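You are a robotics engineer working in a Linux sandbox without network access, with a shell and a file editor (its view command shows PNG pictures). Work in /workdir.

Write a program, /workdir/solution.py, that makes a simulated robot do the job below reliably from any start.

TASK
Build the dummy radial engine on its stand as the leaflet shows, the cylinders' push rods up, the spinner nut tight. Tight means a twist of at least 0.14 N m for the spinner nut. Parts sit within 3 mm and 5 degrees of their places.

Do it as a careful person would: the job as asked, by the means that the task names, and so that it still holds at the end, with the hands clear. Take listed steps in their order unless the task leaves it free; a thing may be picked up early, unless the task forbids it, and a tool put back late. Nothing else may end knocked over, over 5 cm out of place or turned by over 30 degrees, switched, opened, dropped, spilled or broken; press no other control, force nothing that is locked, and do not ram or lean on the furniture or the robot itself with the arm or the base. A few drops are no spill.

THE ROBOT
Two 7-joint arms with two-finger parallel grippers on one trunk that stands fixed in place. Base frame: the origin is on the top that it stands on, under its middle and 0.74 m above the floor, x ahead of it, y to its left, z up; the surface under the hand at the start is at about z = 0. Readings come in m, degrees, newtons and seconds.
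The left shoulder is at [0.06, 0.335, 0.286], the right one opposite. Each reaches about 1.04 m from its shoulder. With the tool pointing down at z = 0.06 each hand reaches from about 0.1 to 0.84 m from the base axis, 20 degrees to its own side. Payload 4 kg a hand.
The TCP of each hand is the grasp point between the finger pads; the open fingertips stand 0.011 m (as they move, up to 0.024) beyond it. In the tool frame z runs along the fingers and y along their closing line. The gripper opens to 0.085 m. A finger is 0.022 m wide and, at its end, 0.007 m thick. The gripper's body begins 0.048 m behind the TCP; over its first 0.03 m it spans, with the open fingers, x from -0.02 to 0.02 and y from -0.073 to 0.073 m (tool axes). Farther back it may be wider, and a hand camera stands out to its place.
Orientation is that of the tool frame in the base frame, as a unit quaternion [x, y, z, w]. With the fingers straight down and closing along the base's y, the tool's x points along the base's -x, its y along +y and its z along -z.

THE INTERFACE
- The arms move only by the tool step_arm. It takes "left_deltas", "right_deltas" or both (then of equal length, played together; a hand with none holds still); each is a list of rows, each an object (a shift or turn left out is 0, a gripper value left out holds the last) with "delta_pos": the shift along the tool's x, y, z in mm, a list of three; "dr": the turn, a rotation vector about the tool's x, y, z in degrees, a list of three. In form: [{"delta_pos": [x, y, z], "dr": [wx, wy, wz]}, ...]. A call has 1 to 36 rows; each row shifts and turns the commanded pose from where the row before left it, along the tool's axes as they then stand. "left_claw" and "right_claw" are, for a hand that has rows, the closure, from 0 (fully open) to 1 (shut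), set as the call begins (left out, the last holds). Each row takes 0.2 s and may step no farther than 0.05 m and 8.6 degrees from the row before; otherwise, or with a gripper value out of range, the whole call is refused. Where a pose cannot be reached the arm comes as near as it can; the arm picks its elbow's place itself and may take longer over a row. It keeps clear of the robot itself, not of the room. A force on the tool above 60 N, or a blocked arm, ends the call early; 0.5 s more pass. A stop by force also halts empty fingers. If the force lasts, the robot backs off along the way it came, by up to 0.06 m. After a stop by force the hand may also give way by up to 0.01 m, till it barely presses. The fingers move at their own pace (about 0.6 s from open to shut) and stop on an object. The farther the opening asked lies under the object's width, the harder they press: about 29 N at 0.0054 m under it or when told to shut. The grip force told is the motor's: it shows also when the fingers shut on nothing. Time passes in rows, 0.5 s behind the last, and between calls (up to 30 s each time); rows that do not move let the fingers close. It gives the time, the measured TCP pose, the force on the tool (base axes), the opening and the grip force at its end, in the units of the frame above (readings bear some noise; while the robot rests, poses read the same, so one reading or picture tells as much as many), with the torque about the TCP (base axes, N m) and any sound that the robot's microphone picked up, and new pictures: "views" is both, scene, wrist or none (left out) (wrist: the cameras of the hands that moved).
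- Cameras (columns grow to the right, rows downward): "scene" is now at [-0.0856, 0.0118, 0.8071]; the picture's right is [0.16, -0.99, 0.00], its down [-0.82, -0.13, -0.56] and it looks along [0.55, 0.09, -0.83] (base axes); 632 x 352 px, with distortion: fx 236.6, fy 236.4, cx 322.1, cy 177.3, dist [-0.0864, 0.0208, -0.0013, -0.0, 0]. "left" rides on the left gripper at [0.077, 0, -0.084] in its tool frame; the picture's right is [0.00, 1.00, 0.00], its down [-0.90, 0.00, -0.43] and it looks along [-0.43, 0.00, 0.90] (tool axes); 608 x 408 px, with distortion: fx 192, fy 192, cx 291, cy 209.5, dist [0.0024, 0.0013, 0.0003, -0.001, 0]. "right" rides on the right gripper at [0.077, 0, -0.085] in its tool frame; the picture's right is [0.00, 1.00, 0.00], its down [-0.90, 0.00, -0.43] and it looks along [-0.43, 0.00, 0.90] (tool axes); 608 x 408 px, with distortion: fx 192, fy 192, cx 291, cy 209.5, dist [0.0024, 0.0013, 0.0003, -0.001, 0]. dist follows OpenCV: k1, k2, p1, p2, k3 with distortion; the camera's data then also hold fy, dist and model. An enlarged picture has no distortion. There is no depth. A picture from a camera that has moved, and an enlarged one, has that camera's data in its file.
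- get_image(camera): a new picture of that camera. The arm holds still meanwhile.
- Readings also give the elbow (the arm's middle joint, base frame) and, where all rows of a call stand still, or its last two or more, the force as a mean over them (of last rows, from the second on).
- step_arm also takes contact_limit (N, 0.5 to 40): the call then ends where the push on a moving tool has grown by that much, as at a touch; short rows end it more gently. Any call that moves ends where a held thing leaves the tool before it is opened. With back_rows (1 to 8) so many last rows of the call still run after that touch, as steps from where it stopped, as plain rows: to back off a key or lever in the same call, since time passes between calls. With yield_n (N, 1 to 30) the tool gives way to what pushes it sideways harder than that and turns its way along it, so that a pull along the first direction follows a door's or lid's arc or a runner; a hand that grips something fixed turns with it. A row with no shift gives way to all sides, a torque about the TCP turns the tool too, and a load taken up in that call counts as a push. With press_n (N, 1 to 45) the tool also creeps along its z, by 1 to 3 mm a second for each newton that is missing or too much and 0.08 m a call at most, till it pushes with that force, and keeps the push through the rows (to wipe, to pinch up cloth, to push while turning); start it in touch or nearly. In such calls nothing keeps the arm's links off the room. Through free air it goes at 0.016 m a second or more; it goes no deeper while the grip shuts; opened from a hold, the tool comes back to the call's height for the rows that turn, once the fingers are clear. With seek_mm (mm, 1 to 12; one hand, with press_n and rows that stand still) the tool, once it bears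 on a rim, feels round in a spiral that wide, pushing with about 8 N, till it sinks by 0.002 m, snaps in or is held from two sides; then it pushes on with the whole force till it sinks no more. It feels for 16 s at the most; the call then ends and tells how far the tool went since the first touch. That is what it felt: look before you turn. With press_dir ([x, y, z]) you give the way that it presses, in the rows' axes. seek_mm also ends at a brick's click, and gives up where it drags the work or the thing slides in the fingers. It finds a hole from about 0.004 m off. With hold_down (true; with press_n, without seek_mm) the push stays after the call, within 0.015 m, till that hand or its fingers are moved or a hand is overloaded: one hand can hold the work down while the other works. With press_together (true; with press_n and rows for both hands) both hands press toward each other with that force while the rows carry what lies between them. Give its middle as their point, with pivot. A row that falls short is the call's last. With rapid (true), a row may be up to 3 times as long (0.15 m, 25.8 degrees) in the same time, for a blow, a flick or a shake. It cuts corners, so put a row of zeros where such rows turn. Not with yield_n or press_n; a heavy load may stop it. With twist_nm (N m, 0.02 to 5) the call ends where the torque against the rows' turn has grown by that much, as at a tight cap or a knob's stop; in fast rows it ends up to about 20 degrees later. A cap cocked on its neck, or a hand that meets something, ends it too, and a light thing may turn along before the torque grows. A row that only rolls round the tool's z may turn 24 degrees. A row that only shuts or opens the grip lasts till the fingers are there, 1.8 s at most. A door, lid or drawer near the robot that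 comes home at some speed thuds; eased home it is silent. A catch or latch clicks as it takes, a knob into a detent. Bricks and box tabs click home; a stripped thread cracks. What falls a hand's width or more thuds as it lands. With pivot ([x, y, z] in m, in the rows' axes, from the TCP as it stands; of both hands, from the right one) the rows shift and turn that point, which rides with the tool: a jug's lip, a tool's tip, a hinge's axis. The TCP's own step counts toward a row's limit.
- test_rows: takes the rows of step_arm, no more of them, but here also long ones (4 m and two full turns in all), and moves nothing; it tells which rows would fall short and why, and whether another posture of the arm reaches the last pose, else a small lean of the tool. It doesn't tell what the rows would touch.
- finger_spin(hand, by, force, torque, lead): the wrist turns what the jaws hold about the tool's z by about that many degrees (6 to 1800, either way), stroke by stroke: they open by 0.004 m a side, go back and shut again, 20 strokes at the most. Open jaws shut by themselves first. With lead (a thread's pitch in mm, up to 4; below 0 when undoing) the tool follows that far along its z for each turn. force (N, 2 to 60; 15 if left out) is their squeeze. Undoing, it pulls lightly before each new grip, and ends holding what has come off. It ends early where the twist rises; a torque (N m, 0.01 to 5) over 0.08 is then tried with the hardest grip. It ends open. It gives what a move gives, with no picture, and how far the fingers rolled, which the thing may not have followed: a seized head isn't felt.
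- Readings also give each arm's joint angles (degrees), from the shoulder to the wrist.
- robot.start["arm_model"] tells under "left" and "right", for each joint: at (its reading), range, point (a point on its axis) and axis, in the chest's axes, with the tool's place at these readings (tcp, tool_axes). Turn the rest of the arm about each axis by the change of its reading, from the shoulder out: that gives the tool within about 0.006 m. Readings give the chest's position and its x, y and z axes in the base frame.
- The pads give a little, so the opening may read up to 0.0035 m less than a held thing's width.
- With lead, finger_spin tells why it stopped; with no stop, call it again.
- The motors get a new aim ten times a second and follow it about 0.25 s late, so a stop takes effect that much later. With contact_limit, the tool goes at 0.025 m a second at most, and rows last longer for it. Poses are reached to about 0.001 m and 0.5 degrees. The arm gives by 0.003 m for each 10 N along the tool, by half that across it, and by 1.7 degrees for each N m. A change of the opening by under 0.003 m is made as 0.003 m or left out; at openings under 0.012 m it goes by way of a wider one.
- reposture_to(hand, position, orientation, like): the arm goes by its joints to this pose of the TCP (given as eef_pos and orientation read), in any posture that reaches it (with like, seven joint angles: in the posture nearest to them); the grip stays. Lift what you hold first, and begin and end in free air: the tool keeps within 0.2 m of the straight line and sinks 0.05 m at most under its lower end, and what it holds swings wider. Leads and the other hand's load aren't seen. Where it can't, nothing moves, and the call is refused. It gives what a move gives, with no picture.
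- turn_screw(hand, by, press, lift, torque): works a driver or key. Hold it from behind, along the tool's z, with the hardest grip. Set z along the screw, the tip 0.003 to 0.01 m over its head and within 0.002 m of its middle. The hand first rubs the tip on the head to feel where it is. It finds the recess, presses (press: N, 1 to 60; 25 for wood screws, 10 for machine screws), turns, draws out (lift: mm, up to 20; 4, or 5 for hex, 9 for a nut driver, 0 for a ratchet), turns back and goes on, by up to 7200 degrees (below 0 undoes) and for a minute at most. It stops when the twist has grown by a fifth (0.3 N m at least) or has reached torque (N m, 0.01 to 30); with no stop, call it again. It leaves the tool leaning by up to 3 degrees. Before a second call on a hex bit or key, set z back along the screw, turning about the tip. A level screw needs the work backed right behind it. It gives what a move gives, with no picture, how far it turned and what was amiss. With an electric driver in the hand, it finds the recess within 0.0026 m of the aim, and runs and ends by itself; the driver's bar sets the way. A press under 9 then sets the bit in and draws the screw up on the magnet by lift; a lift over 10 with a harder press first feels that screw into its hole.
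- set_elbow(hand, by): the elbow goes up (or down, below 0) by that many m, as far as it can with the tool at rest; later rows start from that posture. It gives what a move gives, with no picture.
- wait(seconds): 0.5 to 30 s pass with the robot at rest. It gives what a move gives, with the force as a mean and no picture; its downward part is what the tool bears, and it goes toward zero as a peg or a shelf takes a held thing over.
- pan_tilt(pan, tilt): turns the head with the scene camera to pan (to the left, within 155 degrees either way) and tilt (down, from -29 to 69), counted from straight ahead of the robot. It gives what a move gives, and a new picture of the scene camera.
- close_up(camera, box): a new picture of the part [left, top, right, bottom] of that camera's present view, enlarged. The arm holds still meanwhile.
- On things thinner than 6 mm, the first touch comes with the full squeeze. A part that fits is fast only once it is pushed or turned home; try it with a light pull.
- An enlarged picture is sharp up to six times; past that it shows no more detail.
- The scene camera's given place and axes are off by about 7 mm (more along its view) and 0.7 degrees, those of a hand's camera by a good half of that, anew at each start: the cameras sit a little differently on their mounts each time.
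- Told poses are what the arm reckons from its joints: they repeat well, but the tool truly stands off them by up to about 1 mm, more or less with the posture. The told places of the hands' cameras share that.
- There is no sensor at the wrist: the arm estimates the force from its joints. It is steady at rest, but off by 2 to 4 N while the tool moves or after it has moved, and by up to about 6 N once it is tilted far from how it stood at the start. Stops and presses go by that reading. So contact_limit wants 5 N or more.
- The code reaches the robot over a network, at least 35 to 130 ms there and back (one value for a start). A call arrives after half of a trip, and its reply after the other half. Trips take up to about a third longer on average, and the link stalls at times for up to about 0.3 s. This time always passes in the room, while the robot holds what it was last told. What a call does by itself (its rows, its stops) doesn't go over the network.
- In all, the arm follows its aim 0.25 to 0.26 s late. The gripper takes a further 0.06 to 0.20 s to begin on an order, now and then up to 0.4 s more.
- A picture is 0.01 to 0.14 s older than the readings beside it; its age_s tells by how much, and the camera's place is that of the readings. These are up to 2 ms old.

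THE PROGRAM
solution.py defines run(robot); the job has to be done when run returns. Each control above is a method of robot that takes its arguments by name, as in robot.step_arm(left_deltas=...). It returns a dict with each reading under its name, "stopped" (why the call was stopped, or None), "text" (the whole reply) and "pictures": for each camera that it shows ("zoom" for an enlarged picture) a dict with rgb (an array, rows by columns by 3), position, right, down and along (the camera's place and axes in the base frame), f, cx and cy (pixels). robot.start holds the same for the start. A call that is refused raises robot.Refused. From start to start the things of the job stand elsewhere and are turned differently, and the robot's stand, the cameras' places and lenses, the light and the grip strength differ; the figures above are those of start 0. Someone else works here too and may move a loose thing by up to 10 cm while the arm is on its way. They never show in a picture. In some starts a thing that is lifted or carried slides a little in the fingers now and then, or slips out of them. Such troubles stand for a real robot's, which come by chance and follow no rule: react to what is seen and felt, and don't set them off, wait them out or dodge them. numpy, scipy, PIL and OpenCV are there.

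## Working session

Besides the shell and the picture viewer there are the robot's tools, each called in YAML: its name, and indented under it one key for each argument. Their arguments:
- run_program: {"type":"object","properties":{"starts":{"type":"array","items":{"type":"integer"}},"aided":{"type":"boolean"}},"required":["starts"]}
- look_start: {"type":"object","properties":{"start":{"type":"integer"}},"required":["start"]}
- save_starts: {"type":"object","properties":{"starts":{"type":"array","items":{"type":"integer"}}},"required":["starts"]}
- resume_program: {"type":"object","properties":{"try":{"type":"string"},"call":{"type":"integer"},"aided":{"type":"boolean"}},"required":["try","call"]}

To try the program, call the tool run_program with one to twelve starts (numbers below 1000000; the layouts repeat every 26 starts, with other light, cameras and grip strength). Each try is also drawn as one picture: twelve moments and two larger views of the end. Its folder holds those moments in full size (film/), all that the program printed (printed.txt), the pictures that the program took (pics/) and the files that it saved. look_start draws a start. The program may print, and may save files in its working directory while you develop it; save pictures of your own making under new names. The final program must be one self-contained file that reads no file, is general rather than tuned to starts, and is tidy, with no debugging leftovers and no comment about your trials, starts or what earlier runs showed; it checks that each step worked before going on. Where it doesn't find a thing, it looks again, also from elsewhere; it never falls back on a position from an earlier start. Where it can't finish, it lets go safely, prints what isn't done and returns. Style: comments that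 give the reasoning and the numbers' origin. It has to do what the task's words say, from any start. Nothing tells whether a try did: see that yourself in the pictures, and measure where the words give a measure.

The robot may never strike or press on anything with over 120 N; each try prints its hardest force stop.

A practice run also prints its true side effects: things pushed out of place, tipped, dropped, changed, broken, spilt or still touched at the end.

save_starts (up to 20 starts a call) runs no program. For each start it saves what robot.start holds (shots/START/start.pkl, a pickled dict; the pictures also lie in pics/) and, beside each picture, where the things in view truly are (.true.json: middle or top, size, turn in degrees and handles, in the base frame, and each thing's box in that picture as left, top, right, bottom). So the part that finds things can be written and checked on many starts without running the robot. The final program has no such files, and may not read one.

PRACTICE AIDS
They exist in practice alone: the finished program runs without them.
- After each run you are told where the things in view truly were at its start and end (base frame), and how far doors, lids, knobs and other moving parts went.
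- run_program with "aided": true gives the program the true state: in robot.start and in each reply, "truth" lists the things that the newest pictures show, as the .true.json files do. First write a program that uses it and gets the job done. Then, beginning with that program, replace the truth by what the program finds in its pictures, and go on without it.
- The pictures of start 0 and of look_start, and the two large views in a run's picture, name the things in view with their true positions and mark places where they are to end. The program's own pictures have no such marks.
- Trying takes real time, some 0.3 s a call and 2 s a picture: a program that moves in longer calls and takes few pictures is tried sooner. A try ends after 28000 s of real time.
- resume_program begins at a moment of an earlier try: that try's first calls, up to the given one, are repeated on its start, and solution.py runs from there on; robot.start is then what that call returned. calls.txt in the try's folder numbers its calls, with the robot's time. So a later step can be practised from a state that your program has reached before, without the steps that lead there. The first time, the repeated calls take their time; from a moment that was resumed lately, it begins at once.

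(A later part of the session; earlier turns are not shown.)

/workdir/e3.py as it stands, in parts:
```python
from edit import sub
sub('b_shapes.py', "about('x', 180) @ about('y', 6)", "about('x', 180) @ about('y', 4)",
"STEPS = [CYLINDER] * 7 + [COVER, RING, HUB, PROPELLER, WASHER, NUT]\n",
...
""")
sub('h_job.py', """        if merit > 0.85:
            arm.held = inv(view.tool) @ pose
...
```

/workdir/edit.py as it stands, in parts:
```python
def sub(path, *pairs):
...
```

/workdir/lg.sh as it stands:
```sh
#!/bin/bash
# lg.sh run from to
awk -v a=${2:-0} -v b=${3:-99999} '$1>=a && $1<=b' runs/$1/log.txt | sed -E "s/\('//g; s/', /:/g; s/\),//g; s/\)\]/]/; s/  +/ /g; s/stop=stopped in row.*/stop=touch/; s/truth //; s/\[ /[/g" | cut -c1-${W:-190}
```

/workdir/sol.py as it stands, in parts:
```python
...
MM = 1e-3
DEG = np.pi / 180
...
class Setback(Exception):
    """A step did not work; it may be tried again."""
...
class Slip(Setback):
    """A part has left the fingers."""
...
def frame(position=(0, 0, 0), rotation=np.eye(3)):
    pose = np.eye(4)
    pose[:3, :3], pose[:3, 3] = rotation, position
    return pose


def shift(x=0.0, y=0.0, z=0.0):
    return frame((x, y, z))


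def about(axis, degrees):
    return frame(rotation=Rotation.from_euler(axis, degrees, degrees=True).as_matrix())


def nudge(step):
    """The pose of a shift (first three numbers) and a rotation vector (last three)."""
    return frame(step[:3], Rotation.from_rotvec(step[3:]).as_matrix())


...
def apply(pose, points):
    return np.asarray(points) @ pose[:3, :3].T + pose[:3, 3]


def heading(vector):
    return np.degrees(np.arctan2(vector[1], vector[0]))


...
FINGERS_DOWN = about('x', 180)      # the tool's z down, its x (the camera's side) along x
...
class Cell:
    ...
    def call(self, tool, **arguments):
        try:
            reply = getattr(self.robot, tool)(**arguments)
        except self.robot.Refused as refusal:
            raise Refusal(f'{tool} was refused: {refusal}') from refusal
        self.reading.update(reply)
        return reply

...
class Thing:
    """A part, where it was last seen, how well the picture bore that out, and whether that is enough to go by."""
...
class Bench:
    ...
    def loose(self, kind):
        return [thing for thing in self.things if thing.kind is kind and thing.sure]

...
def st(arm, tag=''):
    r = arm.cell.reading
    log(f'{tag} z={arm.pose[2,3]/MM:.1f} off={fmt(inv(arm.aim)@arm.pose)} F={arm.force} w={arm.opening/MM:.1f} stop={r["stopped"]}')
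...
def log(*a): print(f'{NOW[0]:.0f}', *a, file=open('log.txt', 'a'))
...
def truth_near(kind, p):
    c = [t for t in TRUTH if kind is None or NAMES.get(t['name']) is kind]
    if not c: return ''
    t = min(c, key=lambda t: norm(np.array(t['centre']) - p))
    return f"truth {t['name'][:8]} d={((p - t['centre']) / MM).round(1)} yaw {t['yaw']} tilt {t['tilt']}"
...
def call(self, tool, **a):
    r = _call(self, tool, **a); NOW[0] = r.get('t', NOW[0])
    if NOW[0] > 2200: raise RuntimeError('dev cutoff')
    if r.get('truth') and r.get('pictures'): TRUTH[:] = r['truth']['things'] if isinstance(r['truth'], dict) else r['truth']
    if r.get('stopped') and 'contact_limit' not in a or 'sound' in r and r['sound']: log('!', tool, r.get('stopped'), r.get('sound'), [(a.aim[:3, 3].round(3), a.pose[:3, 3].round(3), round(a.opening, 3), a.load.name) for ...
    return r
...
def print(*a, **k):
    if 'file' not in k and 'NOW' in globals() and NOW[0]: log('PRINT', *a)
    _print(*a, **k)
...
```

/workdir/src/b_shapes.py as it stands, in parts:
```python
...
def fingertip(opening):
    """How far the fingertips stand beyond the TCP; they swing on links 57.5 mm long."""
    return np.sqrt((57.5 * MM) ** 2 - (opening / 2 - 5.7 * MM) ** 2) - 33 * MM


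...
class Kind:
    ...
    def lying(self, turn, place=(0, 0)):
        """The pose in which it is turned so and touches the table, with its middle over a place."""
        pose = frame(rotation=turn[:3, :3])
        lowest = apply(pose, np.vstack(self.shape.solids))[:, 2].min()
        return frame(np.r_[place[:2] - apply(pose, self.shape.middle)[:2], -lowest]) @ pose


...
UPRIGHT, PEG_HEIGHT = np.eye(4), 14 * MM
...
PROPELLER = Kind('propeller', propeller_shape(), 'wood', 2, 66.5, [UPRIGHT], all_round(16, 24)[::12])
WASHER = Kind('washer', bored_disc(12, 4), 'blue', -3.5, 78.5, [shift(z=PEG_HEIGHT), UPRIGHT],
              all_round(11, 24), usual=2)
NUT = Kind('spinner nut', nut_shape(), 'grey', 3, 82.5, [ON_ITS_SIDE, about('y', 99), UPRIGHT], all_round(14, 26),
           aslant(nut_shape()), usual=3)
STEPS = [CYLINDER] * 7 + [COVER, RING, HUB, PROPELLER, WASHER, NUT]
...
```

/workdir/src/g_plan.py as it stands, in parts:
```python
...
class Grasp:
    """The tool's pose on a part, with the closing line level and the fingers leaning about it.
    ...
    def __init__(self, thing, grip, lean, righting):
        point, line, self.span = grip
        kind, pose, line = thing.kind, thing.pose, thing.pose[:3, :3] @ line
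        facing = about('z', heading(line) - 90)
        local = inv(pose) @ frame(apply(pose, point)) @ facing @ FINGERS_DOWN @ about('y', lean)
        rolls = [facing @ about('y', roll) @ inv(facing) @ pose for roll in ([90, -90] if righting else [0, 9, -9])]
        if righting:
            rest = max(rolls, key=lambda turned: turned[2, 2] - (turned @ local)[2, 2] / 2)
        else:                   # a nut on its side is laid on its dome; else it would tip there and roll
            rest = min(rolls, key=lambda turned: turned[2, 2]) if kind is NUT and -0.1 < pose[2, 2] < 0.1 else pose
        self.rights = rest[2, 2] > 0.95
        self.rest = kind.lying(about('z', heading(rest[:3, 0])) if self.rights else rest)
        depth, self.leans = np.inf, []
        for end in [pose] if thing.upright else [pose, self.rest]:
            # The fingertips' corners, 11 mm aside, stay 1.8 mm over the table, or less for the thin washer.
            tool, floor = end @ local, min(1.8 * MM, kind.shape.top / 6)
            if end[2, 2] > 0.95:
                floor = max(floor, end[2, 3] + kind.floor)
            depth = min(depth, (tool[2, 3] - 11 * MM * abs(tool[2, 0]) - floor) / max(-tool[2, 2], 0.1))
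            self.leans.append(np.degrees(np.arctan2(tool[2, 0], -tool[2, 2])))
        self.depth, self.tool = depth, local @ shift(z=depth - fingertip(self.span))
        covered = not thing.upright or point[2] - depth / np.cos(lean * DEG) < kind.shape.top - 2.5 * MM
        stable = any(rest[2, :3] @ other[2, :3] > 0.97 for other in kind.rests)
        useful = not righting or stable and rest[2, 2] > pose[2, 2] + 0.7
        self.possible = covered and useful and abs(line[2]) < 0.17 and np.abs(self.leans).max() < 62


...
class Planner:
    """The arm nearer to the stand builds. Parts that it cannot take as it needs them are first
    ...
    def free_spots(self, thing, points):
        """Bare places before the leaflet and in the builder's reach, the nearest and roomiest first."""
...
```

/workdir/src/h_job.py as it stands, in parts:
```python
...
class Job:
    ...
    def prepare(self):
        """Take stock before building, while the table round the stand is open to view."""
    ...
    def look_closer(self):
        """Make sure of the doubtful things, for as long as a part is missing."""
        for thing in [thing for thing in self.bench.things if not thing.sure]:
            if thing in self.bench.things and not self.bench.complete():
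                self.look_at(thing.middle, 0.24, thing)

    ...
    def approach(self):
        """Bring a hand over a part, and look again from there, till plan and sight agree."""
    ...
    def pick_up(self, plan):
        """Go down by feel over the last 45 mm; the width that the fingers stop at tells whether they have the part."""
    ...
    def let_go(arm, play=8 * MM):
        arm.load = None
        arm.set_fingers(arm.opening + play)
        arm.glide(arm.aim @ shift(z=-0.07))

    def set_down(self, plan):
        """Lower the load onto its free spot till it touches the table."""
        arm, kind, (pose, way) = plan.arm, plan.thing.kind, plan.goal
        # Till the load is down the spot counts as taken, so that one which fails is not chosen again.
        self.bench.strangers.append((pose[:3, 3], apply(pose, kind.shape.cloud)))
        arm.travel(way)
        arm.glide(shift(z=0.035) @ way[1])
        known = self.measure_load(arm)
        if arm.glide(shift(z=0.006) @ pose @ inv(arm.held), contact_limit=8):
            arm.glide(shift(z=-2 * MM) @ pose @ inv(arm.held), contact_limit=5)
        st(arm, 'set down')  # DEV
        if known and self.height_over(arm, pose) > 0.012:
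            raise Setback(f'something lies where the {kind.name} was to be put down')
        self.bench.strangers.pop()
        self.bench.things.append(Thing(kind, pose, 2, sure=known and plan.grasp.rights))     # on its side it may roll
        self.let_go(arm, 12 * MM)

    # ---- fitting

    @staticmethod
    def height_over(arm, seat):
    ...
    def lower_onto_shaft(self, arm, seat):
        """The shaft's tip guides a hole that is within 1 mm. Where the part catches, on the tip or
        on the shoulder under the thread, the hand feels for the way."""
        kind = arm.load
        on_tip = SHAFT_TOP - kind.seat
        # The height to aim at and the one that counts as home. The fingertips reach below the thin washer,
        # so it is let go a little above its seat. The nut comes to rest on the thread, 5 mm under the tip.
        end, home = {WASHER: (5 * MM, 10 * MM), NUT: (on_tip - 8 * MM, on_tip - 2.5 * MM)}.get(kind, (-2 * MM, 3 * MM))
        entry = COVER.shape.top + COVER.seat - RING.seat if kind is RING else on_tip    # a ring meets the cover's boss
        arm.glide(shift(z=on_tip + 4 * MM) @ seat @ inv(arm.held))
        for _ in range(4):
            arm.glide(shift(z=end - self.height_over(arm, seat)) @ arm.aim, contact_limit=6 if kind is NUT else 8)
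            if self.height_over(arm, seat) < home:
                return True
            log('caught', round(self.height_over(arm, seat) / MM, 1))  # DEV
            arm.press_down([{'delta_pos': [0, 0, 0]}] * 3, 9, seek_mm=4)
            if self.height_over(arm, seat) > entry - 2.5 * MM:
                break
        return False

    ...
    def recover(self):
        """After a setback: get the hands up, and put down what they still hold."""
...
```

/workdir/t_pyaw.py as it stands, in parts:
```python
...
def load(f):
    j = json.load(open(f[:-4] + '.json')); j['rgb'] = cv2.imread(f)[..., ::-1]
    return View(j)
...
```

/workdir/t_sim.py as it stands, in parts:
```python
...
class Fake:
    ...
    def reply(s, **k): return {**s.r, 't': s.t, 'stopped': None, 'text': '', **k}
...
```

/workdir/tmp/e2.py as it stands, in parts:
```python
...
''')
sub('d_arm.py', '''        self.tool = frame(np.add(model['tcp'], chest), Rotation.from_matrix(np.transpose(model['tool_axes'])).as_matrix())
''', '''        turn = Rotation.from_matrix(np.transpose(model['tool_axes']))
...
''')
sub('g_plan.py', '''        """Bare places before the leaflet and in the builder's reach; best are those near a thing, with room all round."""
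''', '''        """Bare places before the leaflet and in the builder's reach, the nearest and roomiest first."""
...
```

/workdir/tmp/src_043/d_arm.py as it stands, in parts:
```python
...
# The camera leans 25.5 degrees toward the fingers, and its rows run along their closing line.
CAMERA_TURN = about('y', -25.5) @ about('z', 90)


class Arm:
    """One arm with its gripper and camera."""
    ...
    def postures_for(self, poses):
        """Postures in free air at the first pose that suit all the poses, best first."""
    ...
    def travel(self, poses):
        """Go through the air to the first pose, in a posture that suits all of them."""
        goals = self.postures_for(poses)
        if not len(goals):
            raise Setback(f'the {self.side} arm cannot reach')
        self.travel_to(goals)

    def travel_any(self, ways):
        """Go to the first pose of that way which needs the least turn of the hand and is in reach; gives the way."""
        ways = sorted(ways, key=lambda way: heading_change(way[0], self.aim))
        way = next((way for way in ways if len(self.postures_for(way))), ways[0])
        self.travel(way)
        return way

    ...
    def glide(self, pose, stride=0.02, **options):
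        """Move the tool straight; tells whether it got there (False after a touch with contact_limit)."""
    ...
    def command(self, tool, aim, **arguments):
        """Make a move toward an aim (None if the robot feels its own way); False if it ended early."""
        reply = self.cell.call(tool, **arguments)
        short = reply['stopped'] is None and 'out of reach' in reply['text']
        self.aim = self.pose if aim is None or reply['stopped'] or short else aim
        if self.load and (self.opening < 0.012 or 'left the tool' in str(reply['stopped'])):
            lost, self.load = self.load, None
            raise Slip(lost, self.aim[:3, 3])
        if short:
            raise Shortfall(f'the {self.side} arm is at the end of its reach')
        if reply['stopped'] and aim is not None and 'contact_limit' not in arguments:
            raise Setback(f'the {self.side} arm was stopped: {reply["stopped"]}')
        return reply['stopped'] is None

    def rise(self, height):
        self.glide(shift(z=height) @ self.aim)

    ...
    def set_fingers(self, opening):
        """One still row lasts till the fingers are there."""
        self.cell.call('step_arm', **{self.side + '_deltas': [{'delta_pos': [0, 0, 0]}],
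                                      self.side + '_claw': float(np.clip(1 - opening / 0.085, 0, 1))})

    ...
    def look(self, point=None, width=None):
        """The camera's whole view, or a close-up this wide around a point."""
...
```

```bash
cd /workdir && W=230 ./lg.sh 050_start394 0 9999 | grep -av "glide margin" | sed -n '/PLAN washer/,$p' | head -60; echo; W=230 ./lg.sh 050_start398 0 9999 | grep -av "glide margin" | sed -n '/PLAN washer/,/FITTED.*washer/p' | head -90
```

```text
646 PLAN washer left [0.198 0.322 0.016] span 24 leans [30.] open 40 cost 46 
661 survey 79 1
661 found 80 washer yaw -0 up 1.00 m 2.62 [0.199 0.322 0.016] [was:3.47 was:3.12 was:2.02] propelle d=[0.5 0.5 0. ] yaw -159.0 tilt 0
667 shut z=37.0 off=[[0.28 -0.12 0.13] [-0.04 0.11 0.13]] F=[0.4 1.8 0.1] w=23.5 stop=None
669 REFUSED left [-6.4, 32.8, -54.4, 136.4, 35.4, 62.1, 161.9] [23.0, 32.7, -12.3, 81.2, 18.4, 108.3, -161.3] other [2.6, -0.1, 2.7, 90.1, -0.6, 20.0, -52.5]
669 REFUSED left [-6.4, 32.8, -54.4, 136.4, 35.4, 62.1, 161.9] [8.3, 32.7, -33.3, 108.8, 26.9, 85.2, 0.3] other [2.6, -0.1, 2.7, 90.1, -0.6, 20.0, -52.5]
689 PRINT Setback: the washer slipped out.
694 survey 81 1
694 found 82 None [0.467 0.056 0.012] [was:1.8 was:1.59] finned c d=[20.7 -64.8 -47. ] yaw -39.0 tilt 0
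702 head 0.51 [-0.6 -10.4 0. ]
702 survey 83 0
709 survey 84 1
709 found 85 None [0.507 0.036 0.012] [was:1.97 was:1.88] propelle d=[20.2 -9.2 -104. ] yaw 150.0 tilt 90
716 survey 86 3
716 found 87 None [0.18 0.22 0.012] [was:1.44 was:1.31] washer p d=[-18.5 -100.7 1. ] yaw -159.0 tilt 0
716 found 88 None [0.143 0.375 0.012] [spi:1.54 spi:1.21 spi:1.03] washer p d=[-55.2 53.9 1. ] yaw -159.0 tilt 0
716 found 89 None [0.192 0.401 0.012] [spi:1.58 spi:1.31 spi:1.19] washer p d=[-5.6 79.5 1. ] yaw -159.0 tilt 0
716 found 90 None [0.149 0.238 0.012] [was:2.07 was:1.92] washer p d=[-48.9 -83. 1. ] yaw -159.0 tilt 0
716 found 91 None [-0.008 0.286 0.012] [spi:1.05 spi:0.88 spi:0.8] washer p d=[-206.5 -35. 1. ] yaw -159.0 tilt 0
716 found 92 None [-0.078 0.251 0.012] [spi:1.21 spi:1.11 spi:1.03] washer p d=[-275.8 -69.6 1. ] yaw -159.0 tilt 0
724 survey 93 7
724 found 94 None [0.661 0.179 0.012] [was:1.59 was:1.43] spinner d=[59.1 -56.1 0. ] yaw -128.0 tilt 99
724 found 95 None [1.074 0.04 0.012] [] spinner d=[472. -195.1 0. ] yaw -128.0 tilt 99
724 found 96 None [1.159 0.086 0.012] [spi:2.29 spi:2.22 spi:2.21] spinner d=[556.5 -148.8 0. ] yaw -128.0 tilt 99
724 found 97 None [1.067 -0.132 0.012] [spi:1.39] spinner d=[464.8 -366.6 0. ] yaw -128.0 tilt 99
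724 found 98 None [1.249 0.079 0.012] [] propelle d=[559.9 -159.8 -315. ] yaw 60.0 tilt 90
724 found 99 None [1.159 0.086 0.012] [spi:2.35 spi:2.31 spi:2.31] spinner d=[556.5 -148.9 0. ] yaw -128.0 tilt 99
731 survey 100 1
731 found 101 None [0.361 0.279 0.012] [was:1.47 was:1.45] finned c d=[-13.6 69.6 -47. ] yaw 116.0 tilt 0
742 ! reposture_to stopped (left hand): the held thing left the tool; the commanded pose is now the measured one None []
760 survey 102 1
768 survey 103 10
768 found 104 None [0.969 -0.024 0.012] [] long win d=[0.7 19.4 -5. ] yaw 180.0 tilt 0
768 found 105 None [1.072 0.051 0.012] [] wing str d=[2.3 5.9 -38. ] yaw -180.0 tilt 0
768 found 106 None [1.068 -0.127 0.012] [] long win d=[99.9 -84. -5. ] yaw 180.0 tilt 0
768 found 107 spinner nut yaw 174 up -0.00 m 1.52 [1.154 0.085 0.013] [spi:2.42 spi:2.31 spi:2.3] wing str d=[84. 39.5 -37. ] yaw -180.0 tilt 0
768 found 108 None [1.237 -0.117 0.012] [] tail fin d=[177.8 -112.1 -24. ] yaw -180.0 tilt 0
768 found 109 None [1.236 -0.107 0.012] [] tail fin d=[177. -102.5 -24. ] yaw -180.0 tilt 0
768 found 110 None [1.07 -0.127 0.012] [] tail fin d=[11.2 -121.8 -24. ] yaw -180.0 tilt 0
768 found 111 None [1.169 -0.35 0.012] [] tail fin d=[110.3 -345.4 -24. ] yaw -180.0 tilt 0
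768 found 112 None [1.25 0.083 0.012] [] wing str d=[180.1 38. -38. ] yaw -180.0 tilt 0
780 survey 113 0
784 survey 114 0
792 survey 115 0
796 survey 116 0
796 PRINT Not finished: no washer can be found and reached. Still to be fitted: washer, spinner nut.

596 PLAN washer left [0.171 0.337 0.016] span 24 leans [30.] open 40 cost 48 
608 survey 82 1
608 found 83 washer yaw -0 up 1.00 m 2.75 [0.171 0.337 0.016] [was:3.6 was:3.26 was:2.17] propelle d=[0. 0.3 -0. ] yaw -164.0 tilt 0
613 shut z=37.7 off=[[0.64 0.21 -0.54] [0.08 0.13 0.14]] F=[-0.6 4.2 2.1] w=22.4 stop=None
617 REFUSED left [24.4, 7.5, 30.7, 127.8, -0.3, 74.5, -170.2] [19.9, 36.6, 1.7, 80.5, -10.0, 91.7, 164.0] other [1.5, -0.1, 1.6, 90.2, -0.3, 19.8, 75.6]
621 ! reposture_to stopped (left hand): the held thing left the tool; the commanded pose is now the measured one None [(array([0.189, 0.344, 0.213] array([0.25 , 0.322, 0.22 ] 0.0, 'washer']
621 PRINT Setback: the washer slipped out.
626 survey 84 1
626 found 85 washer yaw -0 up 1.00 m 2.50 [0.265 0.298 0.002] [was:3.4 was:2.69] propelle d=[0.6 -0.9 -0. ] yaw -169.0 tilt 0
626 PLAN washer right [0.265 0.298 0.002] span 24 leans [0.] open 40 cost 144 fetch 
643 survey 86 1
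643 found 87 washer yaw -0 up 1.00 m 2.79 [0.266 0.299 0.002] [was:3.84 was:3.48 was:2.63] propelle d=[1.8 -0.2 -0. ] yaw -169.0 tilt 0
649 shut z=26.8 off=[[0.61 0.78 -2.02] [0.2 0.11 -0.1 ]] F=[1.3 0.7 0.6] w=0.0 stop=None
649 PRINT Setback: the fingers missed the washer.
664 survey 88 1
664 found 89 washer yaw 0 up 1.00 m 2.67 [0.253 0.307 0.002] [was:3.57 was:2.7 was:1.86] propelle d=[0.1 0.1 -0. ] yaw -176.0 tilt 0
664 PLAN washer right [0.253 0.307 0.002] span 24 leans [0.] open 40 cost 144 fetch 
679 survey 90 1
679 found 91 washer yaw 0 up 1.00 m 2.77 [0.254 0.307 0.002] [was:3.82 was:3.49 was:2.58] propelle d=[1. 0.2 -0. ] yaw -176.0 tilt 0
685 shut z=24.9 off=[[0.45 -0.12 -0.12] [-0.11 -0.11 0.11]] F=[0.2 0.5 -2.1] w=23.9 stop=None
686 ! step_arm stopped in row 2 (right hand): the force on the tool passed its limit at 60 N (the readings are from after the stop); the commanded pose is now the measured one None [(array([0.254, 0.307, 0.025] array([0.254, 0.307
686 PRINT Setback: the washer slipped out.
703 survey 92 1
703 found 93 washer yaw 0 up 1.00 m 2.65 [0.254 0.293 0.002] [was:3.55 was:3.54 was:2.66] propelle d=[-0.2 -0. -0. ] yaw -172.0 tilt 0
703 PLAN washer right [0.254 0.293 0.002] span 24 leans [0.] open 40 cost 144 fetch 
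718 survey 94 1
718 found 95 washer yaw 0 up 1.00 m 2.79 [0.255 0.293 0.002] [was:3.84 was:3.49 was:2.57] propelle d=[0.7 0.1 -0. ] yaw -172.0 tilt 0
724 shut z=27.0 off=[[0.13 -0.72 -2.22] [0.08 -0.08 -0.16]] F=[0.5 1.7 0.9] w=0.0 stop=None
724 PRINT Setback: the fingers missed the washer.
742 survey 96 1
742 found 97 washer yaw 0 up 1.00 m 2.68 [0.245 0.294 0.002] [was:3.58 was:3.58 was:2.65] propelle d=[0.7 -0.3 -0. ] yaw -168.0 tilt 0
742 PLAN washer right [0.245 0.294 0.002] span 24 leans [0.] open 40 cost 144 fetch 
767 survey 98 3
767 found 99 washer yaw 0 up 1.00 m 2.83 [0.245 0.294 0.002] [was:3.88 was:3.55 was:2.61] propelle d=[1.4 0.5 -0. ] yaw -168.0 tilt 0
774 shut z=27.0 off=[[0.27 0.15 -2.22] [-0.11 -0.11 0. ]] F=[0.8 0.5 0.9] w=0.0 stop=None
774 PRINT Setback: the fingers missed the washer.
790 survey 100 1
790 found 101 washer yaw -0 up 1.00 m 2.65 [0.244 0.312 0.002] [was:3.55 was:2.67 was:1.89] propelle d=[0.4 0.2 -0. ] yaw -147.0 tilt 0
790 PLAN washer right [0.244 0.312 0.002] span 24 leans [0.] open 40 cost 144 fetch 
804 survey 102 1
804 found 103 washer yaw -0 up 1.00 m 2.81 [0.245 0.312 0.002] [was:3.86 was:3.51 was:2.55] propelle d=[1.2 0.4 -0. ] yaw -147.0 tilt 0
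810 shut z=24.7 off=[[0.52 0.26 0.08] [-0.16 -0.04 0.16]] F=[0.1 1.6 -1.3] w=23.9 stop=None
811 ! step_arm stopped in row 2 (right hand): the held thing left the tool; the commanded pose is now the measured one None [(array([0.245, 0.312, 0.025] array([0.245, 0.312, 0.045] 0.0, 'washer']
811 PRINT Setback: the washer slipped out.
828 survey 104 1
828 found 105 washer yaw -0 up 1.00 m 2.58 [0.256 0.322 0.002] [was:3.48 was:2.62 was:2.36] propelle d=[0.4 -0.4 -0. ] yaw -152.0 tilt 0
828 PLAN washer right [0.256 0.322 0.002] span 24 leans [0.] open 40 cost 144 fetch 
843 survey 106 1
843 found 107 washer yaw -0 up 1.00 m 2.77 [0.257 0.322 0.002] [was:3.82 was:3.48 was:2.53] propelle d=[1.1 -0.3 -0. ] yaw -152.0 tilt 0
849 shut z=24.1 off=[[-0.17 -0.02 0.68] [-0.11 -0.03 0.09]] F=[1.2 -1.4 -0.5] w=23.9 stop=None
857 held 108 washer 1.54 [[-0.61 0.16 -0.4 ] [0. -0.05 -0. ]] w=23.9 propelle d=[0.8 -1.2 -0.1] yaw -152.0 tilt 0
861 set down z=23.6 off=[[0.37 -0.1 -1.23] [-0.14 0.03 0.09]] F=[-1. -0.3 1.9] w=23.9 stop=None
864 PLAN washer left [0.6 0.12 0.002] span 24 leans [0.] open 40 cost 14 
884 survey 109 1
884 found 110 washer yaw -0 up 1.00 m 2.82 [0.599 0.121 0.002] [was:3.87 was:3.53 was:2.55] propelle d=[-0.5 -0.1 -0. ] yaw -152.0 tilt 0
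889 shut z=25.2 off=[[0.05 0.23 -0.39] [0.14 -0.08 -0.13]] F=[0.5 1.5 2.1] w=23.9 stop=None
895 held 111 washer 1.57 [[-0.45 0.01 0.18] [-0. -0.06 0. ]] w=23.9 propelle d=[0. -0.2 -0.7] yaw -152.0 tilt 0
897 depth [[0.29 -0.04 4.51] [-0.19 -0.11 -0.15]] [-0.4 2.8 1.6] True
899 FITTED 112 washer 0.85 [[-0.02 0.14 0.18] [0. -0.08 0.01]] propelle d=[0.1 -0.2 -0.5] yaw -153.0 tilt 0
```

View /workdir/runs/050_start394/film.png

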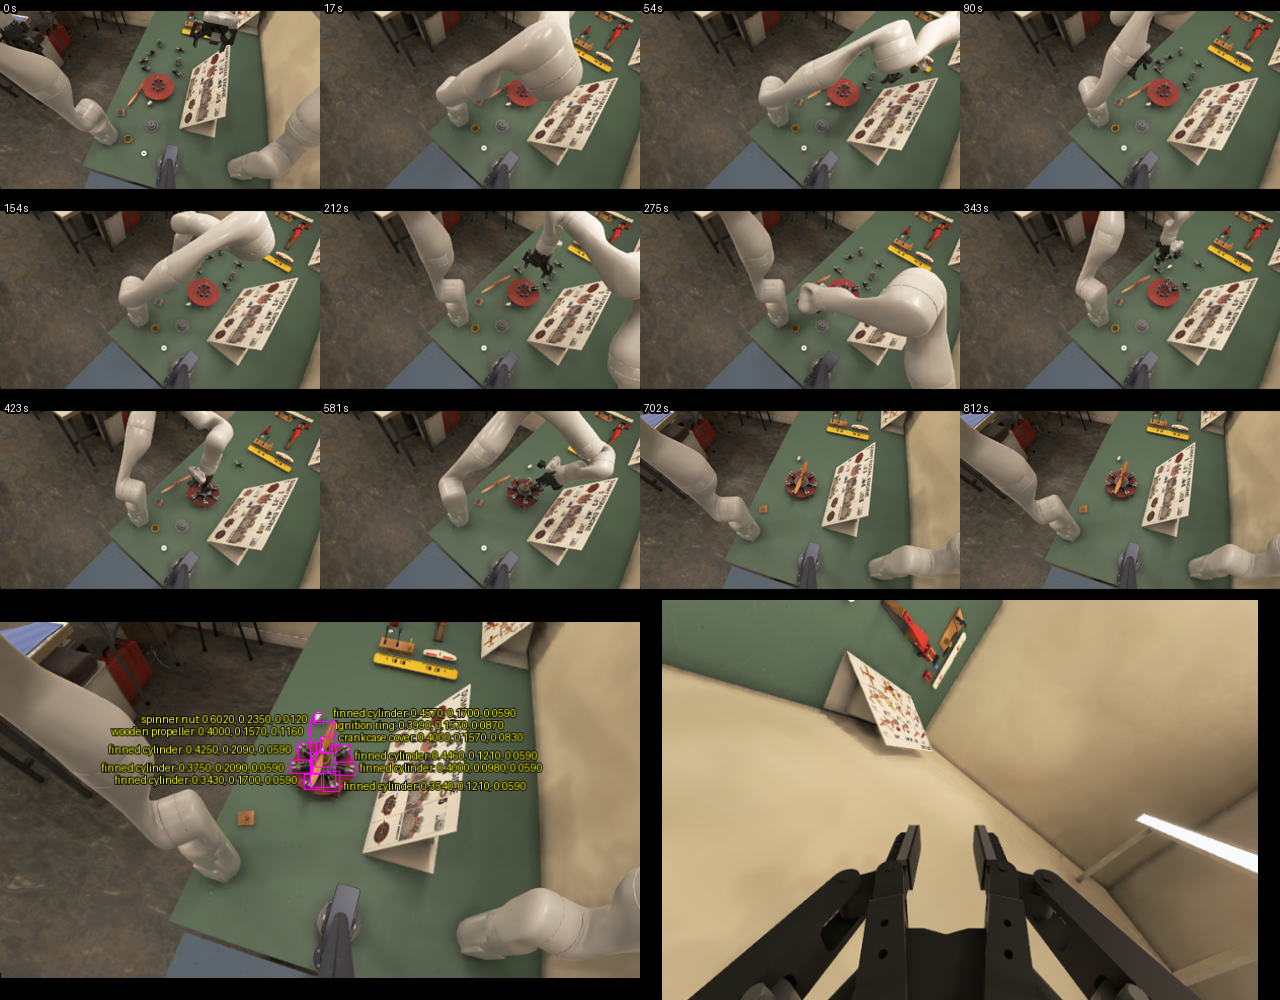

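```bash
cd /workdir && cat > e4.py <<'E'
from edit import sub
sub('b_shapes.py', "'blue', -3.5, 78.5", "'blue', -5.5, 78.5")
sub('g_plan.py', """            # The fingertips' corners, 11 mm aside, stay 1.8 mm over the table, or less for the thin washer.
            tool, floor = end @ local, min(1.8 * MM, kind.shape.top / 6)
""", """            # The fingertips' corners, 11 mm aside, stay 1.8 mm over the table; for the thin washer they brush it.
            tool, floor = end @ local, -0.5 * MM if kind is WASHER else 1.8 * MM
""")
sub('d_arm.py', """        reply = self.cell.call(tool, **arguments)
        short =""", """        before, reply = self.opening, self.cell.call(tool, **arguments)
        short =""",
"""(self.opening < 0.012 or 'left the tool' in str(reply['stopped'])):
            lost, self.load = self.load, None
            raise Slip(lost, self.aim[:3, 3])
""", """(self.opening < 1 * MM or 'left the tool' in str(reply['stopped'])):
            lost, self.load = self.load, None
            raise Slip(lost, self.aim[:3, 3])
        if self.load and self.opening < ON_EDGE < before:
            raise Setback(f'the {self.load.name} has tipped on edge in the fingers')
""",
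"""CAMERA_TURN = about('y', -25.5) @ about('z', 90)
""", """CAMERA_TURN = about('y', -25.5) @ about('z', 90)

ON_EDGE = 13 * MM           # the discs are 4 to 12 mm thick, and no proper grip is that narrow
""")
sub('h_job.py', "{WASHER: (5 * MM, 10 * MM), NUT:", "{WASHER: (7 * MM, 11 * MM), NUT:",
"""     # on its side it may roll
""", """     # on its side it may roll
        if arm.opening < ON_EDGE:           # a finger pushes it over
            arm.load = None
            arm.set_fingers(0.025)
            arm.glide(arm.aim @ shift(y=0.02))
""")
E
python e4.py && cat > tmp/hw.py <<'E'

STEPS[:] = [WASHER] + [k for k in STEPS if k is not WASHER]
def build(self):
    self.prepare()
    options = Planner.options
    want = {}
    Planner.options = lambda s, t, p, only_righting=False: (q for q in options(s, t, p, only_righting) if q.fetch and q.arm is want.get('arm', q.arm) and round(q.grasp.leans[0]) == want.get('lean', round(q.grasp.leans[0])))
    def step():
        try:
            if self.upset: self.recover()
            plan = self.approach(); self.pick_up(plan); return plan
        except Setback as e:
            print('Setback', e); self.upset = True
    for lean in 45, 30:
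        want.update(lean=lean, arm=self.builder)
        if self.planner.plan(self.bench.loose(WASHER)): break
    plan = step(); arm = plan.arm
    # stand it on edge
    done = False
    for place in self.planner.free_spots(plan.thing, plan.points)[:20]:
        for turn in range(0, 360, 45):
            for roll in 90, -90:
                local = plan.grasp.tool; line = local[:3, 1]
                pose = WASHER.lying(about('z', turn) @ nudge(np.r_[0, 0, 0, line * roll * DEG]), place); tool = pose @ local
                way = [shift(z=.1) @ tool, tool, tool @ shift(z=-.07)]
                if tool[2, 2] < -.45 and len(arm.postures_for(way)): done = True; break
            if done: break
        if done: break
    arm.travel(way); arm.glide(shift(z=.02) @ tool); arm.glide(shift(z=-.002) @ tool, contact_limit=5); self.let_go(arm)
    arm.look(apply(pose, WASHER.shape.middle), .1); log('edge', truth_near(WASHER, apply(pose, WASHER.shape.middle)))
    t = min((t for t in TRUTH if t['name'] == 'propeller washer'), key=lambda t: 0)
    grips = [frame(np.r_[t['centre'][:2], 0.007 + fingertip(.004)]) @ about('z', heading(pose[:3, 2]) + s) @ FINGERS_DOWN for s in (90, -90)]
    _, g = arm.travel_any([shift(z=.08) @ g, g] for g in grips)
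    arm.set_fingers(.04); arm.glide(g, contact_limit=7); arm.set_fingers(0); st(arm, 'faces')
    flat = Thing(WASHER, shift(z=PEG_HEIGHT)); plan.grasp = Grasp(flat, WASHER.grips[0], 0, False)
    arm.load, arm.held = WASHER, inv(plan.grasp.tool); arm.rise(.1); st(arm, 'lifted')
    self.recover(); arm.look(); log('after', truth_near(WASHER, plan.goal[0][:3, 3]))
    for n in range(8):
        want.clear(); want.update(arm=self.cell.arms[n // 2 % 2])
        self.look_closer()
        if not self.planner.plan(self.bench.loose(WASHER)): want.clear()
        if plan := step():
            try: self.set_down(plan)
            except Setback as e: print('Setback', e); self.upset = True
    Planner.options = options
Job.build = build
E
./build.sh tmp/hw.py
```

```text
(no output)
```

run_program:
  starts: [398,394]
  aided: true

```text
start 398: the program ran to its end; ended at 387 s after 227 calls; force stops 0; side effects: none; picture: runs/051_start398/film.png
truly, at the start (base frame, m): finned cylinder middle [0.712, 0.342, 0.015], turned 36.0 degrees; finned cylinder middle [0.543, 0.25, 0.015], turned 19.0 degrees; finned cylinder middle [0.741, 0.199, 0.015], turned -169.0 degrees; finned cylinder middle [0.636, 0.245, 0.015], turned -155.0 degrees; finned cylinder middle [0.509, 0.08, 0.015], turned -169.0 degrees; finned cylinder middle [0.636, 0.136, 0.015], turned -87.0 degrees; finned cylinder middle [0.539, 0.148, 0.015], turned 96.0 degrees; crankcase cover middle [0.147, 0.159, 0.015], turned 11.0 degrees; ignition ring middle [-0.038, 0.285, 0.005], turned -165.0 degrees; drive hub middle [0.247, 0.036, 0.006], turned -34.0 degrees; wooden propeller middle [0.371, 0.311, 0.006], turned -5.0 degrees; propeller washer middle [0.171, 0.337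, 0.016], turned -164.0 degrees; spinner nut middle [0.286, 0.13, 0.013], turned -172.0 degrees; leaflet middle [0.523, -0.114, 0.133], turned 171.0 degrees
truly, at the end (base frame, m): finned cylinder middle [0.712, 0.342, 0.015], turned 36.0 degrees; finned cylinder middle [0.543, 0.25, 0.015], turned 19.0 degrees; finned cylinder middle [0.741, 0.199, 0.015], turned -169.0 degrees; finned cylinder middle [0.636, 0.245, 0.015], turned -155.0 degrees; finned cylinder middle [0.509, 0.08, 0.015], turned -169.0 degrees; finned cylinder middle [0.636, 0.136, 0.015], turned -87.0 degrees; finned cylinder middle [0.539, 0.148, 0.015], turned 96.0 degrees; crankcase cover middle [0.147, 0.159, 0.015], turned 11.0 degrees; ignition ring middle [-0.038, 0.285, 0.005], turned -165.0 degrees; drive hub middle [0.247, 0.036, 0.006], turned -34.0 degrees; wooden propeller middle [0.371, 0.311, 0.006], turned -5.0 degrees; propeller washer middle [0.541, 0.33, 0.002], turned 112.0 degrees; spinner nut middle [0.286, 0.13, 0.013], turned -172.0 degrees
The engine is built and its nut is tight.

start 394: the program ran to its end; ended at 154 s after 74 calls; force stops 0; side effects: none; picture: runs/051_start394/film.png
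truly, at the start (base frame, m): finned cylinder middle [0.533, 0.276, 0.015], turned -97.0 degrees; finned cylinder middle [0.674, 0.285, 0.015], turned 154.0 degrees; finned cylinder middle [0.549, 0.076, 0.015], turned -123.0 degrees; finned cylinder middle [0.762, 0.098, 0.015], turned 97.0 degrees; finned cylinder middle [0.78, 0.249, 0.015], turned 30.0 degrees; finned cylinder middle [0.596, 0.31, 0.015], turned -64.0 degrees; finned cylinder middle [0.64, 0.085, 0.015], turned 10.0 degrees; crankcase cover middle [0.172, 0.132, 0.015], turned 40.0 degrees; ignition ring middle [0.069, 0.228, 0.005], turned -107.0 degrees; drive hub middle [0.02, 0.127, 0.006], turned 132.0 degrees; wooden propeller middle [0.359, 0.269, 0.006], turned 166.0 degrees; propeller washer middle [0.198, 0.321, 0.016], turned -159.0 degrees; spinner nut middle [0.289, 0.18, 0.013], turned 144.0 degrees; leaflet middle [0.4, -0.113, 0.133], turned 179.0 degrees
truly, at the end (base frame, m): finned cylinder middle [0.533, 0.276, 0.015], turned -97.0 degrees; finned cylinder middle [0.674, 0.285, 0.015], turned 154.0 degrees; finned cylinder middle [0.549, 0.075, 0.015], turned -123.0 degrees; finned cylinder middle [0.762, 0.098, 0.015], turned 97.0 degrees; finned cylinder middle [0.78, 0.249, 0.015], turned 30.0 degrees; finned cylinder middle [0.596, 0.31, 0.015], turned -64.0 degrees; finned cylinder middle [0.64, 0.085, 0.015], turned 10.0 degrees; crankcase cover middle [0.172, 0.132, 0.015], turned 40.0 degrees; ignition ring middle [0.069, 0.228, 0.005], turned -107.0 degrees; drive hub middle [0.02, 0.127, 0.006], turned 132.0 degrees; wooden propeller middle [0.359, 0.269, 0.006], turned 166.0 degrees; propeller washer middle [0.608, 0.233, 0.002], turned -173.0 degrees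; spinner nut middle [0.289, 0.18, 0.013], turned 144.0 degrees
Not finished: the washer slipped out. Still to be fitted: washer, cylinder, cylinder, cylinder, cylinder, cylinder, cylinder, cylinder, cover, ignition ring, drive hub, propeller, spinner nut.
```

```bash
cd /workdir && ls && W=200 ./lg.sh 051_start398 0 9999 | tail -80
```

```text
build.sh
dev_a.py
dev_b.py
dev_c.py
dev_common.py
dev_d.py
dev_e.py
dims.py
e1.py
e2.py
e3.py
e4.py
edit.py
endpics.py
h1.py
h2.py
kin.py
lg.sh
lib0.py
log.txt
mkset.py
mont.py
mpics.py
ov.py
ovk.py
pics
pt.py
rs.sh
runs
shapes0.py
shots
showbad.py
sol.py
sol_bg.py
solution.py
src
start0
t_cal.py
t_cyl.py
t_far.py
t_g.py
t_g2.py
t_g3.py
t_held.py
t_held2.py
t_id.py
t_id2.py
t_id3.py
t_kin.py
t_l.py
t_mount.py
t_nut.py
t_ny.py
t_plan.py
t_pov.py
t_prop.py
t_pyaw.py
t_q.py
t_rim.py
t_rods.py
t_room.py
t_room2.py
t_sim.py
t_sl.py
t_tint.py
tmp
vis0.py
180 held 31 washer 0.7 [[1.25 0.01 -0.09] [0. 0. 0.]] w=4.1 propelle d=[0.4 -0.2 3.1] yaw 179.0 tilt 90
182 set down z=31.0 off=[[-0. 0. 0.] [0. -0. -0.]] F=[1.5 1.1 1.7] w=4.1 stop=touch
186 after propelle d=[-1. 15. -2.] yaw 112.0 tilt 0
189 survey 32 1
189 found 33 washer yaw -0 up 1.00 m 2.69 [0.541 0.314 0.002] [was:3.59 was:2.57 was:1.61] propelle d=[-0.2 -0.6 -0. ] yaw 112.0 tilt 0
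189 PLAN washer left [0.541 0.314 0.002] span 24 leans [-0.] open 40 cost 73 fetch 
195 survey 34 1
195 found 35 washer yaw -0 up 1.00 m 2.78 [0.541 0.314 0.002] [was:3.83 was:3.48 was:2.6] propelle d=[-0.2 -0.6 0. ] yaw 112.0 tilt 0
195 glide margin [0.054]
200 shut z=23.9 off=[[0.03 0.36 -0.28] [-0.11 0.03 0.13]] F=[-1.2 0.4 1. ] w=23.7 stop=None
204 held 36 washer 1.52 [[0.27 -0.01 0.15] [0. -0.01 -0. ]] w=23.7 propelle d=[-0.1 -0.2 -0.1] yaw 113.0 tilt 0
207 set down z=24.0 off=[[0.35 -0.28 -2.23] [-0.11 0.02 0.02]] F=[-0.4 0.8 5.7] w=23.7 stop=None
210 PLAN washer left [0.6 0.33 0.002] span 24 leans [0.] open 40 cost 60 fetch 
213 survey 37 4
213 found 38 washer yaw -0 up 1.00 m 2.81 [0.601 0.33 0.002] [was:3.86 was:3.51 was:2.6] propelle d=[0.6 -0.2 0. ] yaw 113.0 tilt 0
213 found 39 None [0.546 0.4 0.012] [cyl:1.52 cyl:1.41 cyl:1.39] propelle d=[-54.3 70.2 10. ] yaw 113.0 tilt 0
213 found 40 None [0.709 0.404 0.012] [] finned c d=[-3.4 62.5 -3. ] yaw 36.0 tilt 0
213 found 41 None [0.54 0.409 0.012] [cyl:1.65 cov:1.43 spi:1.33] propelle d=[-59.9 79. 10. ] yaw 113.0 tilt 0
213 glide margin [0.054]
227 shut z=24.3 off=[[0.24 -0.17 -0.68] [-0.06 -0.1 0.1 ]] F=[0.2 0.7 2.8] w=23.7 stop=None
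232 held 42 washer 1.58 [[-0.46 -0.01 0.3 ] [0.01 -0.05 -0. ]] w=23.7 propelle d=[-0.2 0. 0. ] yaw 112.0 tilt 0
234 set down z=24.1 off=[[0.04 0.16 -2.18] [-0.05 -0.15 0.1 ]] F=[-1. 2. 6.4] w=23.7 stop=None
237 PLAN washer left [0.54 0.33 0.002] span 24 leans [0.] open 40 cost 60 fetch 
240 survey 43 1
240 found 44 washer yaw -0 up 1.00 m 2.80 [0.54 0.33 0.002] [was:3.85 was:3.5 was:2.59] propelle d=[0.7 -0.4 0. ] yaw 112.0 tilt 0
240 glide margin [0.054]
245 shut z=24.4 off=[[0.12 -0.41 -0.78] [-0.16 0. 0.16]] F=[2.1 2.9 2.1] w=22.0 stop=None
250 held 45 washer 1.55 [[0.14 -0. 0.07] [-0. -0.01 -0. ]] w=22.0 propelle d=[-0. -0.4 0.7] yaw 112.0 tilt 0
253 set down z=24.1 off=[[-0.16 0.29 -2.41] [-0.16 -0.01 0.16]] F=[-0.3 0.4 7.3] w=22.0 stop=None
256 PLAN washer left [0.6 0.33 0.002] span 24 leans [0.] open 40 cost 60 fetch 
258 survey 46 1
258 found 47 washer yaw -0 up 1.00 m 2.84 [0.6 0.33 0.002] [was:3.89 was:3.55 was:2.59] propelle d=[-0.5 -1. 0. ] yaw 112.0 tilt 0
258 glide margin [0.054]
264 shut z=24.0 off=[[-0.25 -0.07 -0.38] [0. -0. -0.]] F=[1. 3. -0.1] w=23.7 stop=None
268 held 48 washer 1.61 [[-0.09 -0.05 1.24] [-0. -0.06 0. ]] w=23.7 propelle d=[0.3 0.1 -0.4] yaw 112.0 tilt 0
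271 set down z=24.0 off=[[-0.43 -0.3 -1.14] [-0. -0.06 -0. ]] F=[-0.5 2.4 4. ] w=23.7 stop=None
273 PLAN washer left [0.54 0.33 0.002] span 24 leans [0.] open 40 cost 60 fetch 
276 survey 49 4
276 found 50 washer yaw -0 up 1.00 m 2.79 [0.54 0.33 0.002] [was:3.84 was:3.48 was:2.58] propelle d=[0.2 -0.4 -0. ] yaw 112.0 tilt 0
276 found 51 None [0.605 0.403 0.012] [cyl:1.54 cyl:1.45 cyl:1.44] propelle d=[65.3 73.4 10. ] yaw 112.0 tilt 0
276 found 52 None [0.425 0.4 0.012] [cyl:1.13 cyl:1.04 cyl:0.97] wooden p d=[54.4 89.2 6. ] yaw -5.0 tilt 0
276 found 53 None [0.6 0.403 0.012] [cyl:1.76 cyl:1.74 cyl:1.6] propelle d=[59.6 73.5 10. ] yaw 112.0 tilt 0
276 glide margin [0.054]
291 shut z=24.1 off=[[-0.12 -0.31 -0.48] [0.05 0.25 0.09]] F=[1.5 3. 1.5] w=23.7 stop=None
295 held 54 washer 1.52 [[0.69 -0.01 -0.19] [-0. 0. 0.]] w=23.7 propelle d=[-1. -0.3 0.4] yaw 112.0 tilt 0
298 set down z=24.3 off=[[0. 0. 0.] [-0. 0. -0.]] F=[-0.1 1.7 2.7] w=23.7 stop=touch
301 PLAN washer left [0.6 0.33 0.002] span 24 leans [0.] open 40 cost 60 fetch 
304 survey 55 1
304 found 56 washer yaw 0 up 1.00 m 2.81 [0.6 0.33 0.002] [was:3.86 was:3.5 was:2.59] propelle d=[-0.2 -0.8 -0. ] yaw 112.0 tilt 0
304 glide margin [0.054]
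309 shut z=24.3 off=[[0.2 0.47 -0.68] [0. -0.11 -0.11]] F=[1. 3.7 1.9] w=22.4 stop=None
313 held 57 washer 1.53 [[0.08 -0.02 0.09] [0. 0.01 -0. ]] w=22.4 propelle d=[-0.2 -0.2 0.9] yaw 112.0 tilt 0
317 set down z=24.3 off=[[-0. 0. 0.] [0. 0. -0.]] F=[0.6 1.8 3.4] w=22.4 stop=touch
319 PLAN washer left [0.54 0.33 0.002] span 24 leans [0.] open 40 cost 60 fetch 
322 survey 58 1
322 found 59 washer yaw 0 up 1.00 m 2.84 [0.54 0.33 0.002] [was:3.89 was:3.53 was:2.64] propelle d=[0. -0.1 -0. ] yaw 112.0 tilt 0
322 glide margin [-0.032]
322 PLAN washer left [0.54 0.33 0.002] span 24 leans [-0.] open 40 cost 60 fetch 
324 survey 60 1
324 found 61 washer yaw 0 up 1.00 m 2.81 [0.54 0.33 0.002] [was:3.86 was:3.5 was:2.42] propelle d=[-0. 0.2 -0. ] yaw 112.0 tilt 0
324 glide margin [-0.172]
324 PLAN washer left [0.54 0.33 0.002] span 24 leans [0.] open 40 cost 60 fetch 
328 survey 62 1
328 found 63 washer yaw 0 up 1.00 m 2.84 [0.54 0.33 0.002] [was:3.89 was:3.53 was:2.42] propelle d=[-0. 0. -0.] yaw 112.0 tilt 0
328 glide margin [-0.223]
328 PLAN washer left [0.54 0.33 0.002] span 24 leans [0.] open 40 cost 60 fetch 
346 survey 64 1
346 found 65 washer yaw 0 up 1.00 m 2.84 [0.54 0.33 0.002] [was:3.89 was:3.54 was:2.41] propelle d=[0. 0. -0.] yaw 112.0 tilt 0
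346 glide margin [0.054]
352 shut z=24.2 off=[[0.21 -0.47 -0.58] [0. 0. -0.11]] F=[0.5 2.1 3.9] w=23.7 stop=None
356 held 66 washer 1.56 [[-0.19 -0.03 -0.01] [-0. -0.01 0. ]] w=23.7 propelle d=[-0. -0.2 0.8] yaw 112.0 tilt 0
359 set down z=24.2 off=[[0. 0. 0.] [0. -0. -0.]] F=[-0.2 0.9 2.1] w=23.7 stop=touch
362 PLAN washer left [0.6 0.33 0.002] span 24 leans [0.] open 40 cost 60 fetch 
364 survey 67 1
364 found 68 washer yaw 0 up 1.00 m 2.83 [0.6 0.33 0.002] [was:3.88] propelle d=[0.2 0. -0. ] yaw 112.0 tilt 0
364 glide margin [0.054]
370 shut z=24.0 off=[[0.13 0.51 -0.38] [0.09 0.07 -0.05]] F=[2.9 2.1 2.9] w=23.7 stop=None
374 held 69 washer 1.51 [[-0.11 -0.03 0.46] [-0. -0.03 0. ]] w=23.7 propelle d=[-0.4 -0.4 0.3] yaw 112.0 tilt 0
377 set down z=24.2 off=[[0. 0. 0.] [-0. 0. -0.]] F=[1.8 2.7 2.9] w=23.7 stop=touch
379 PRINT The engine is built and its nut is tight.
```

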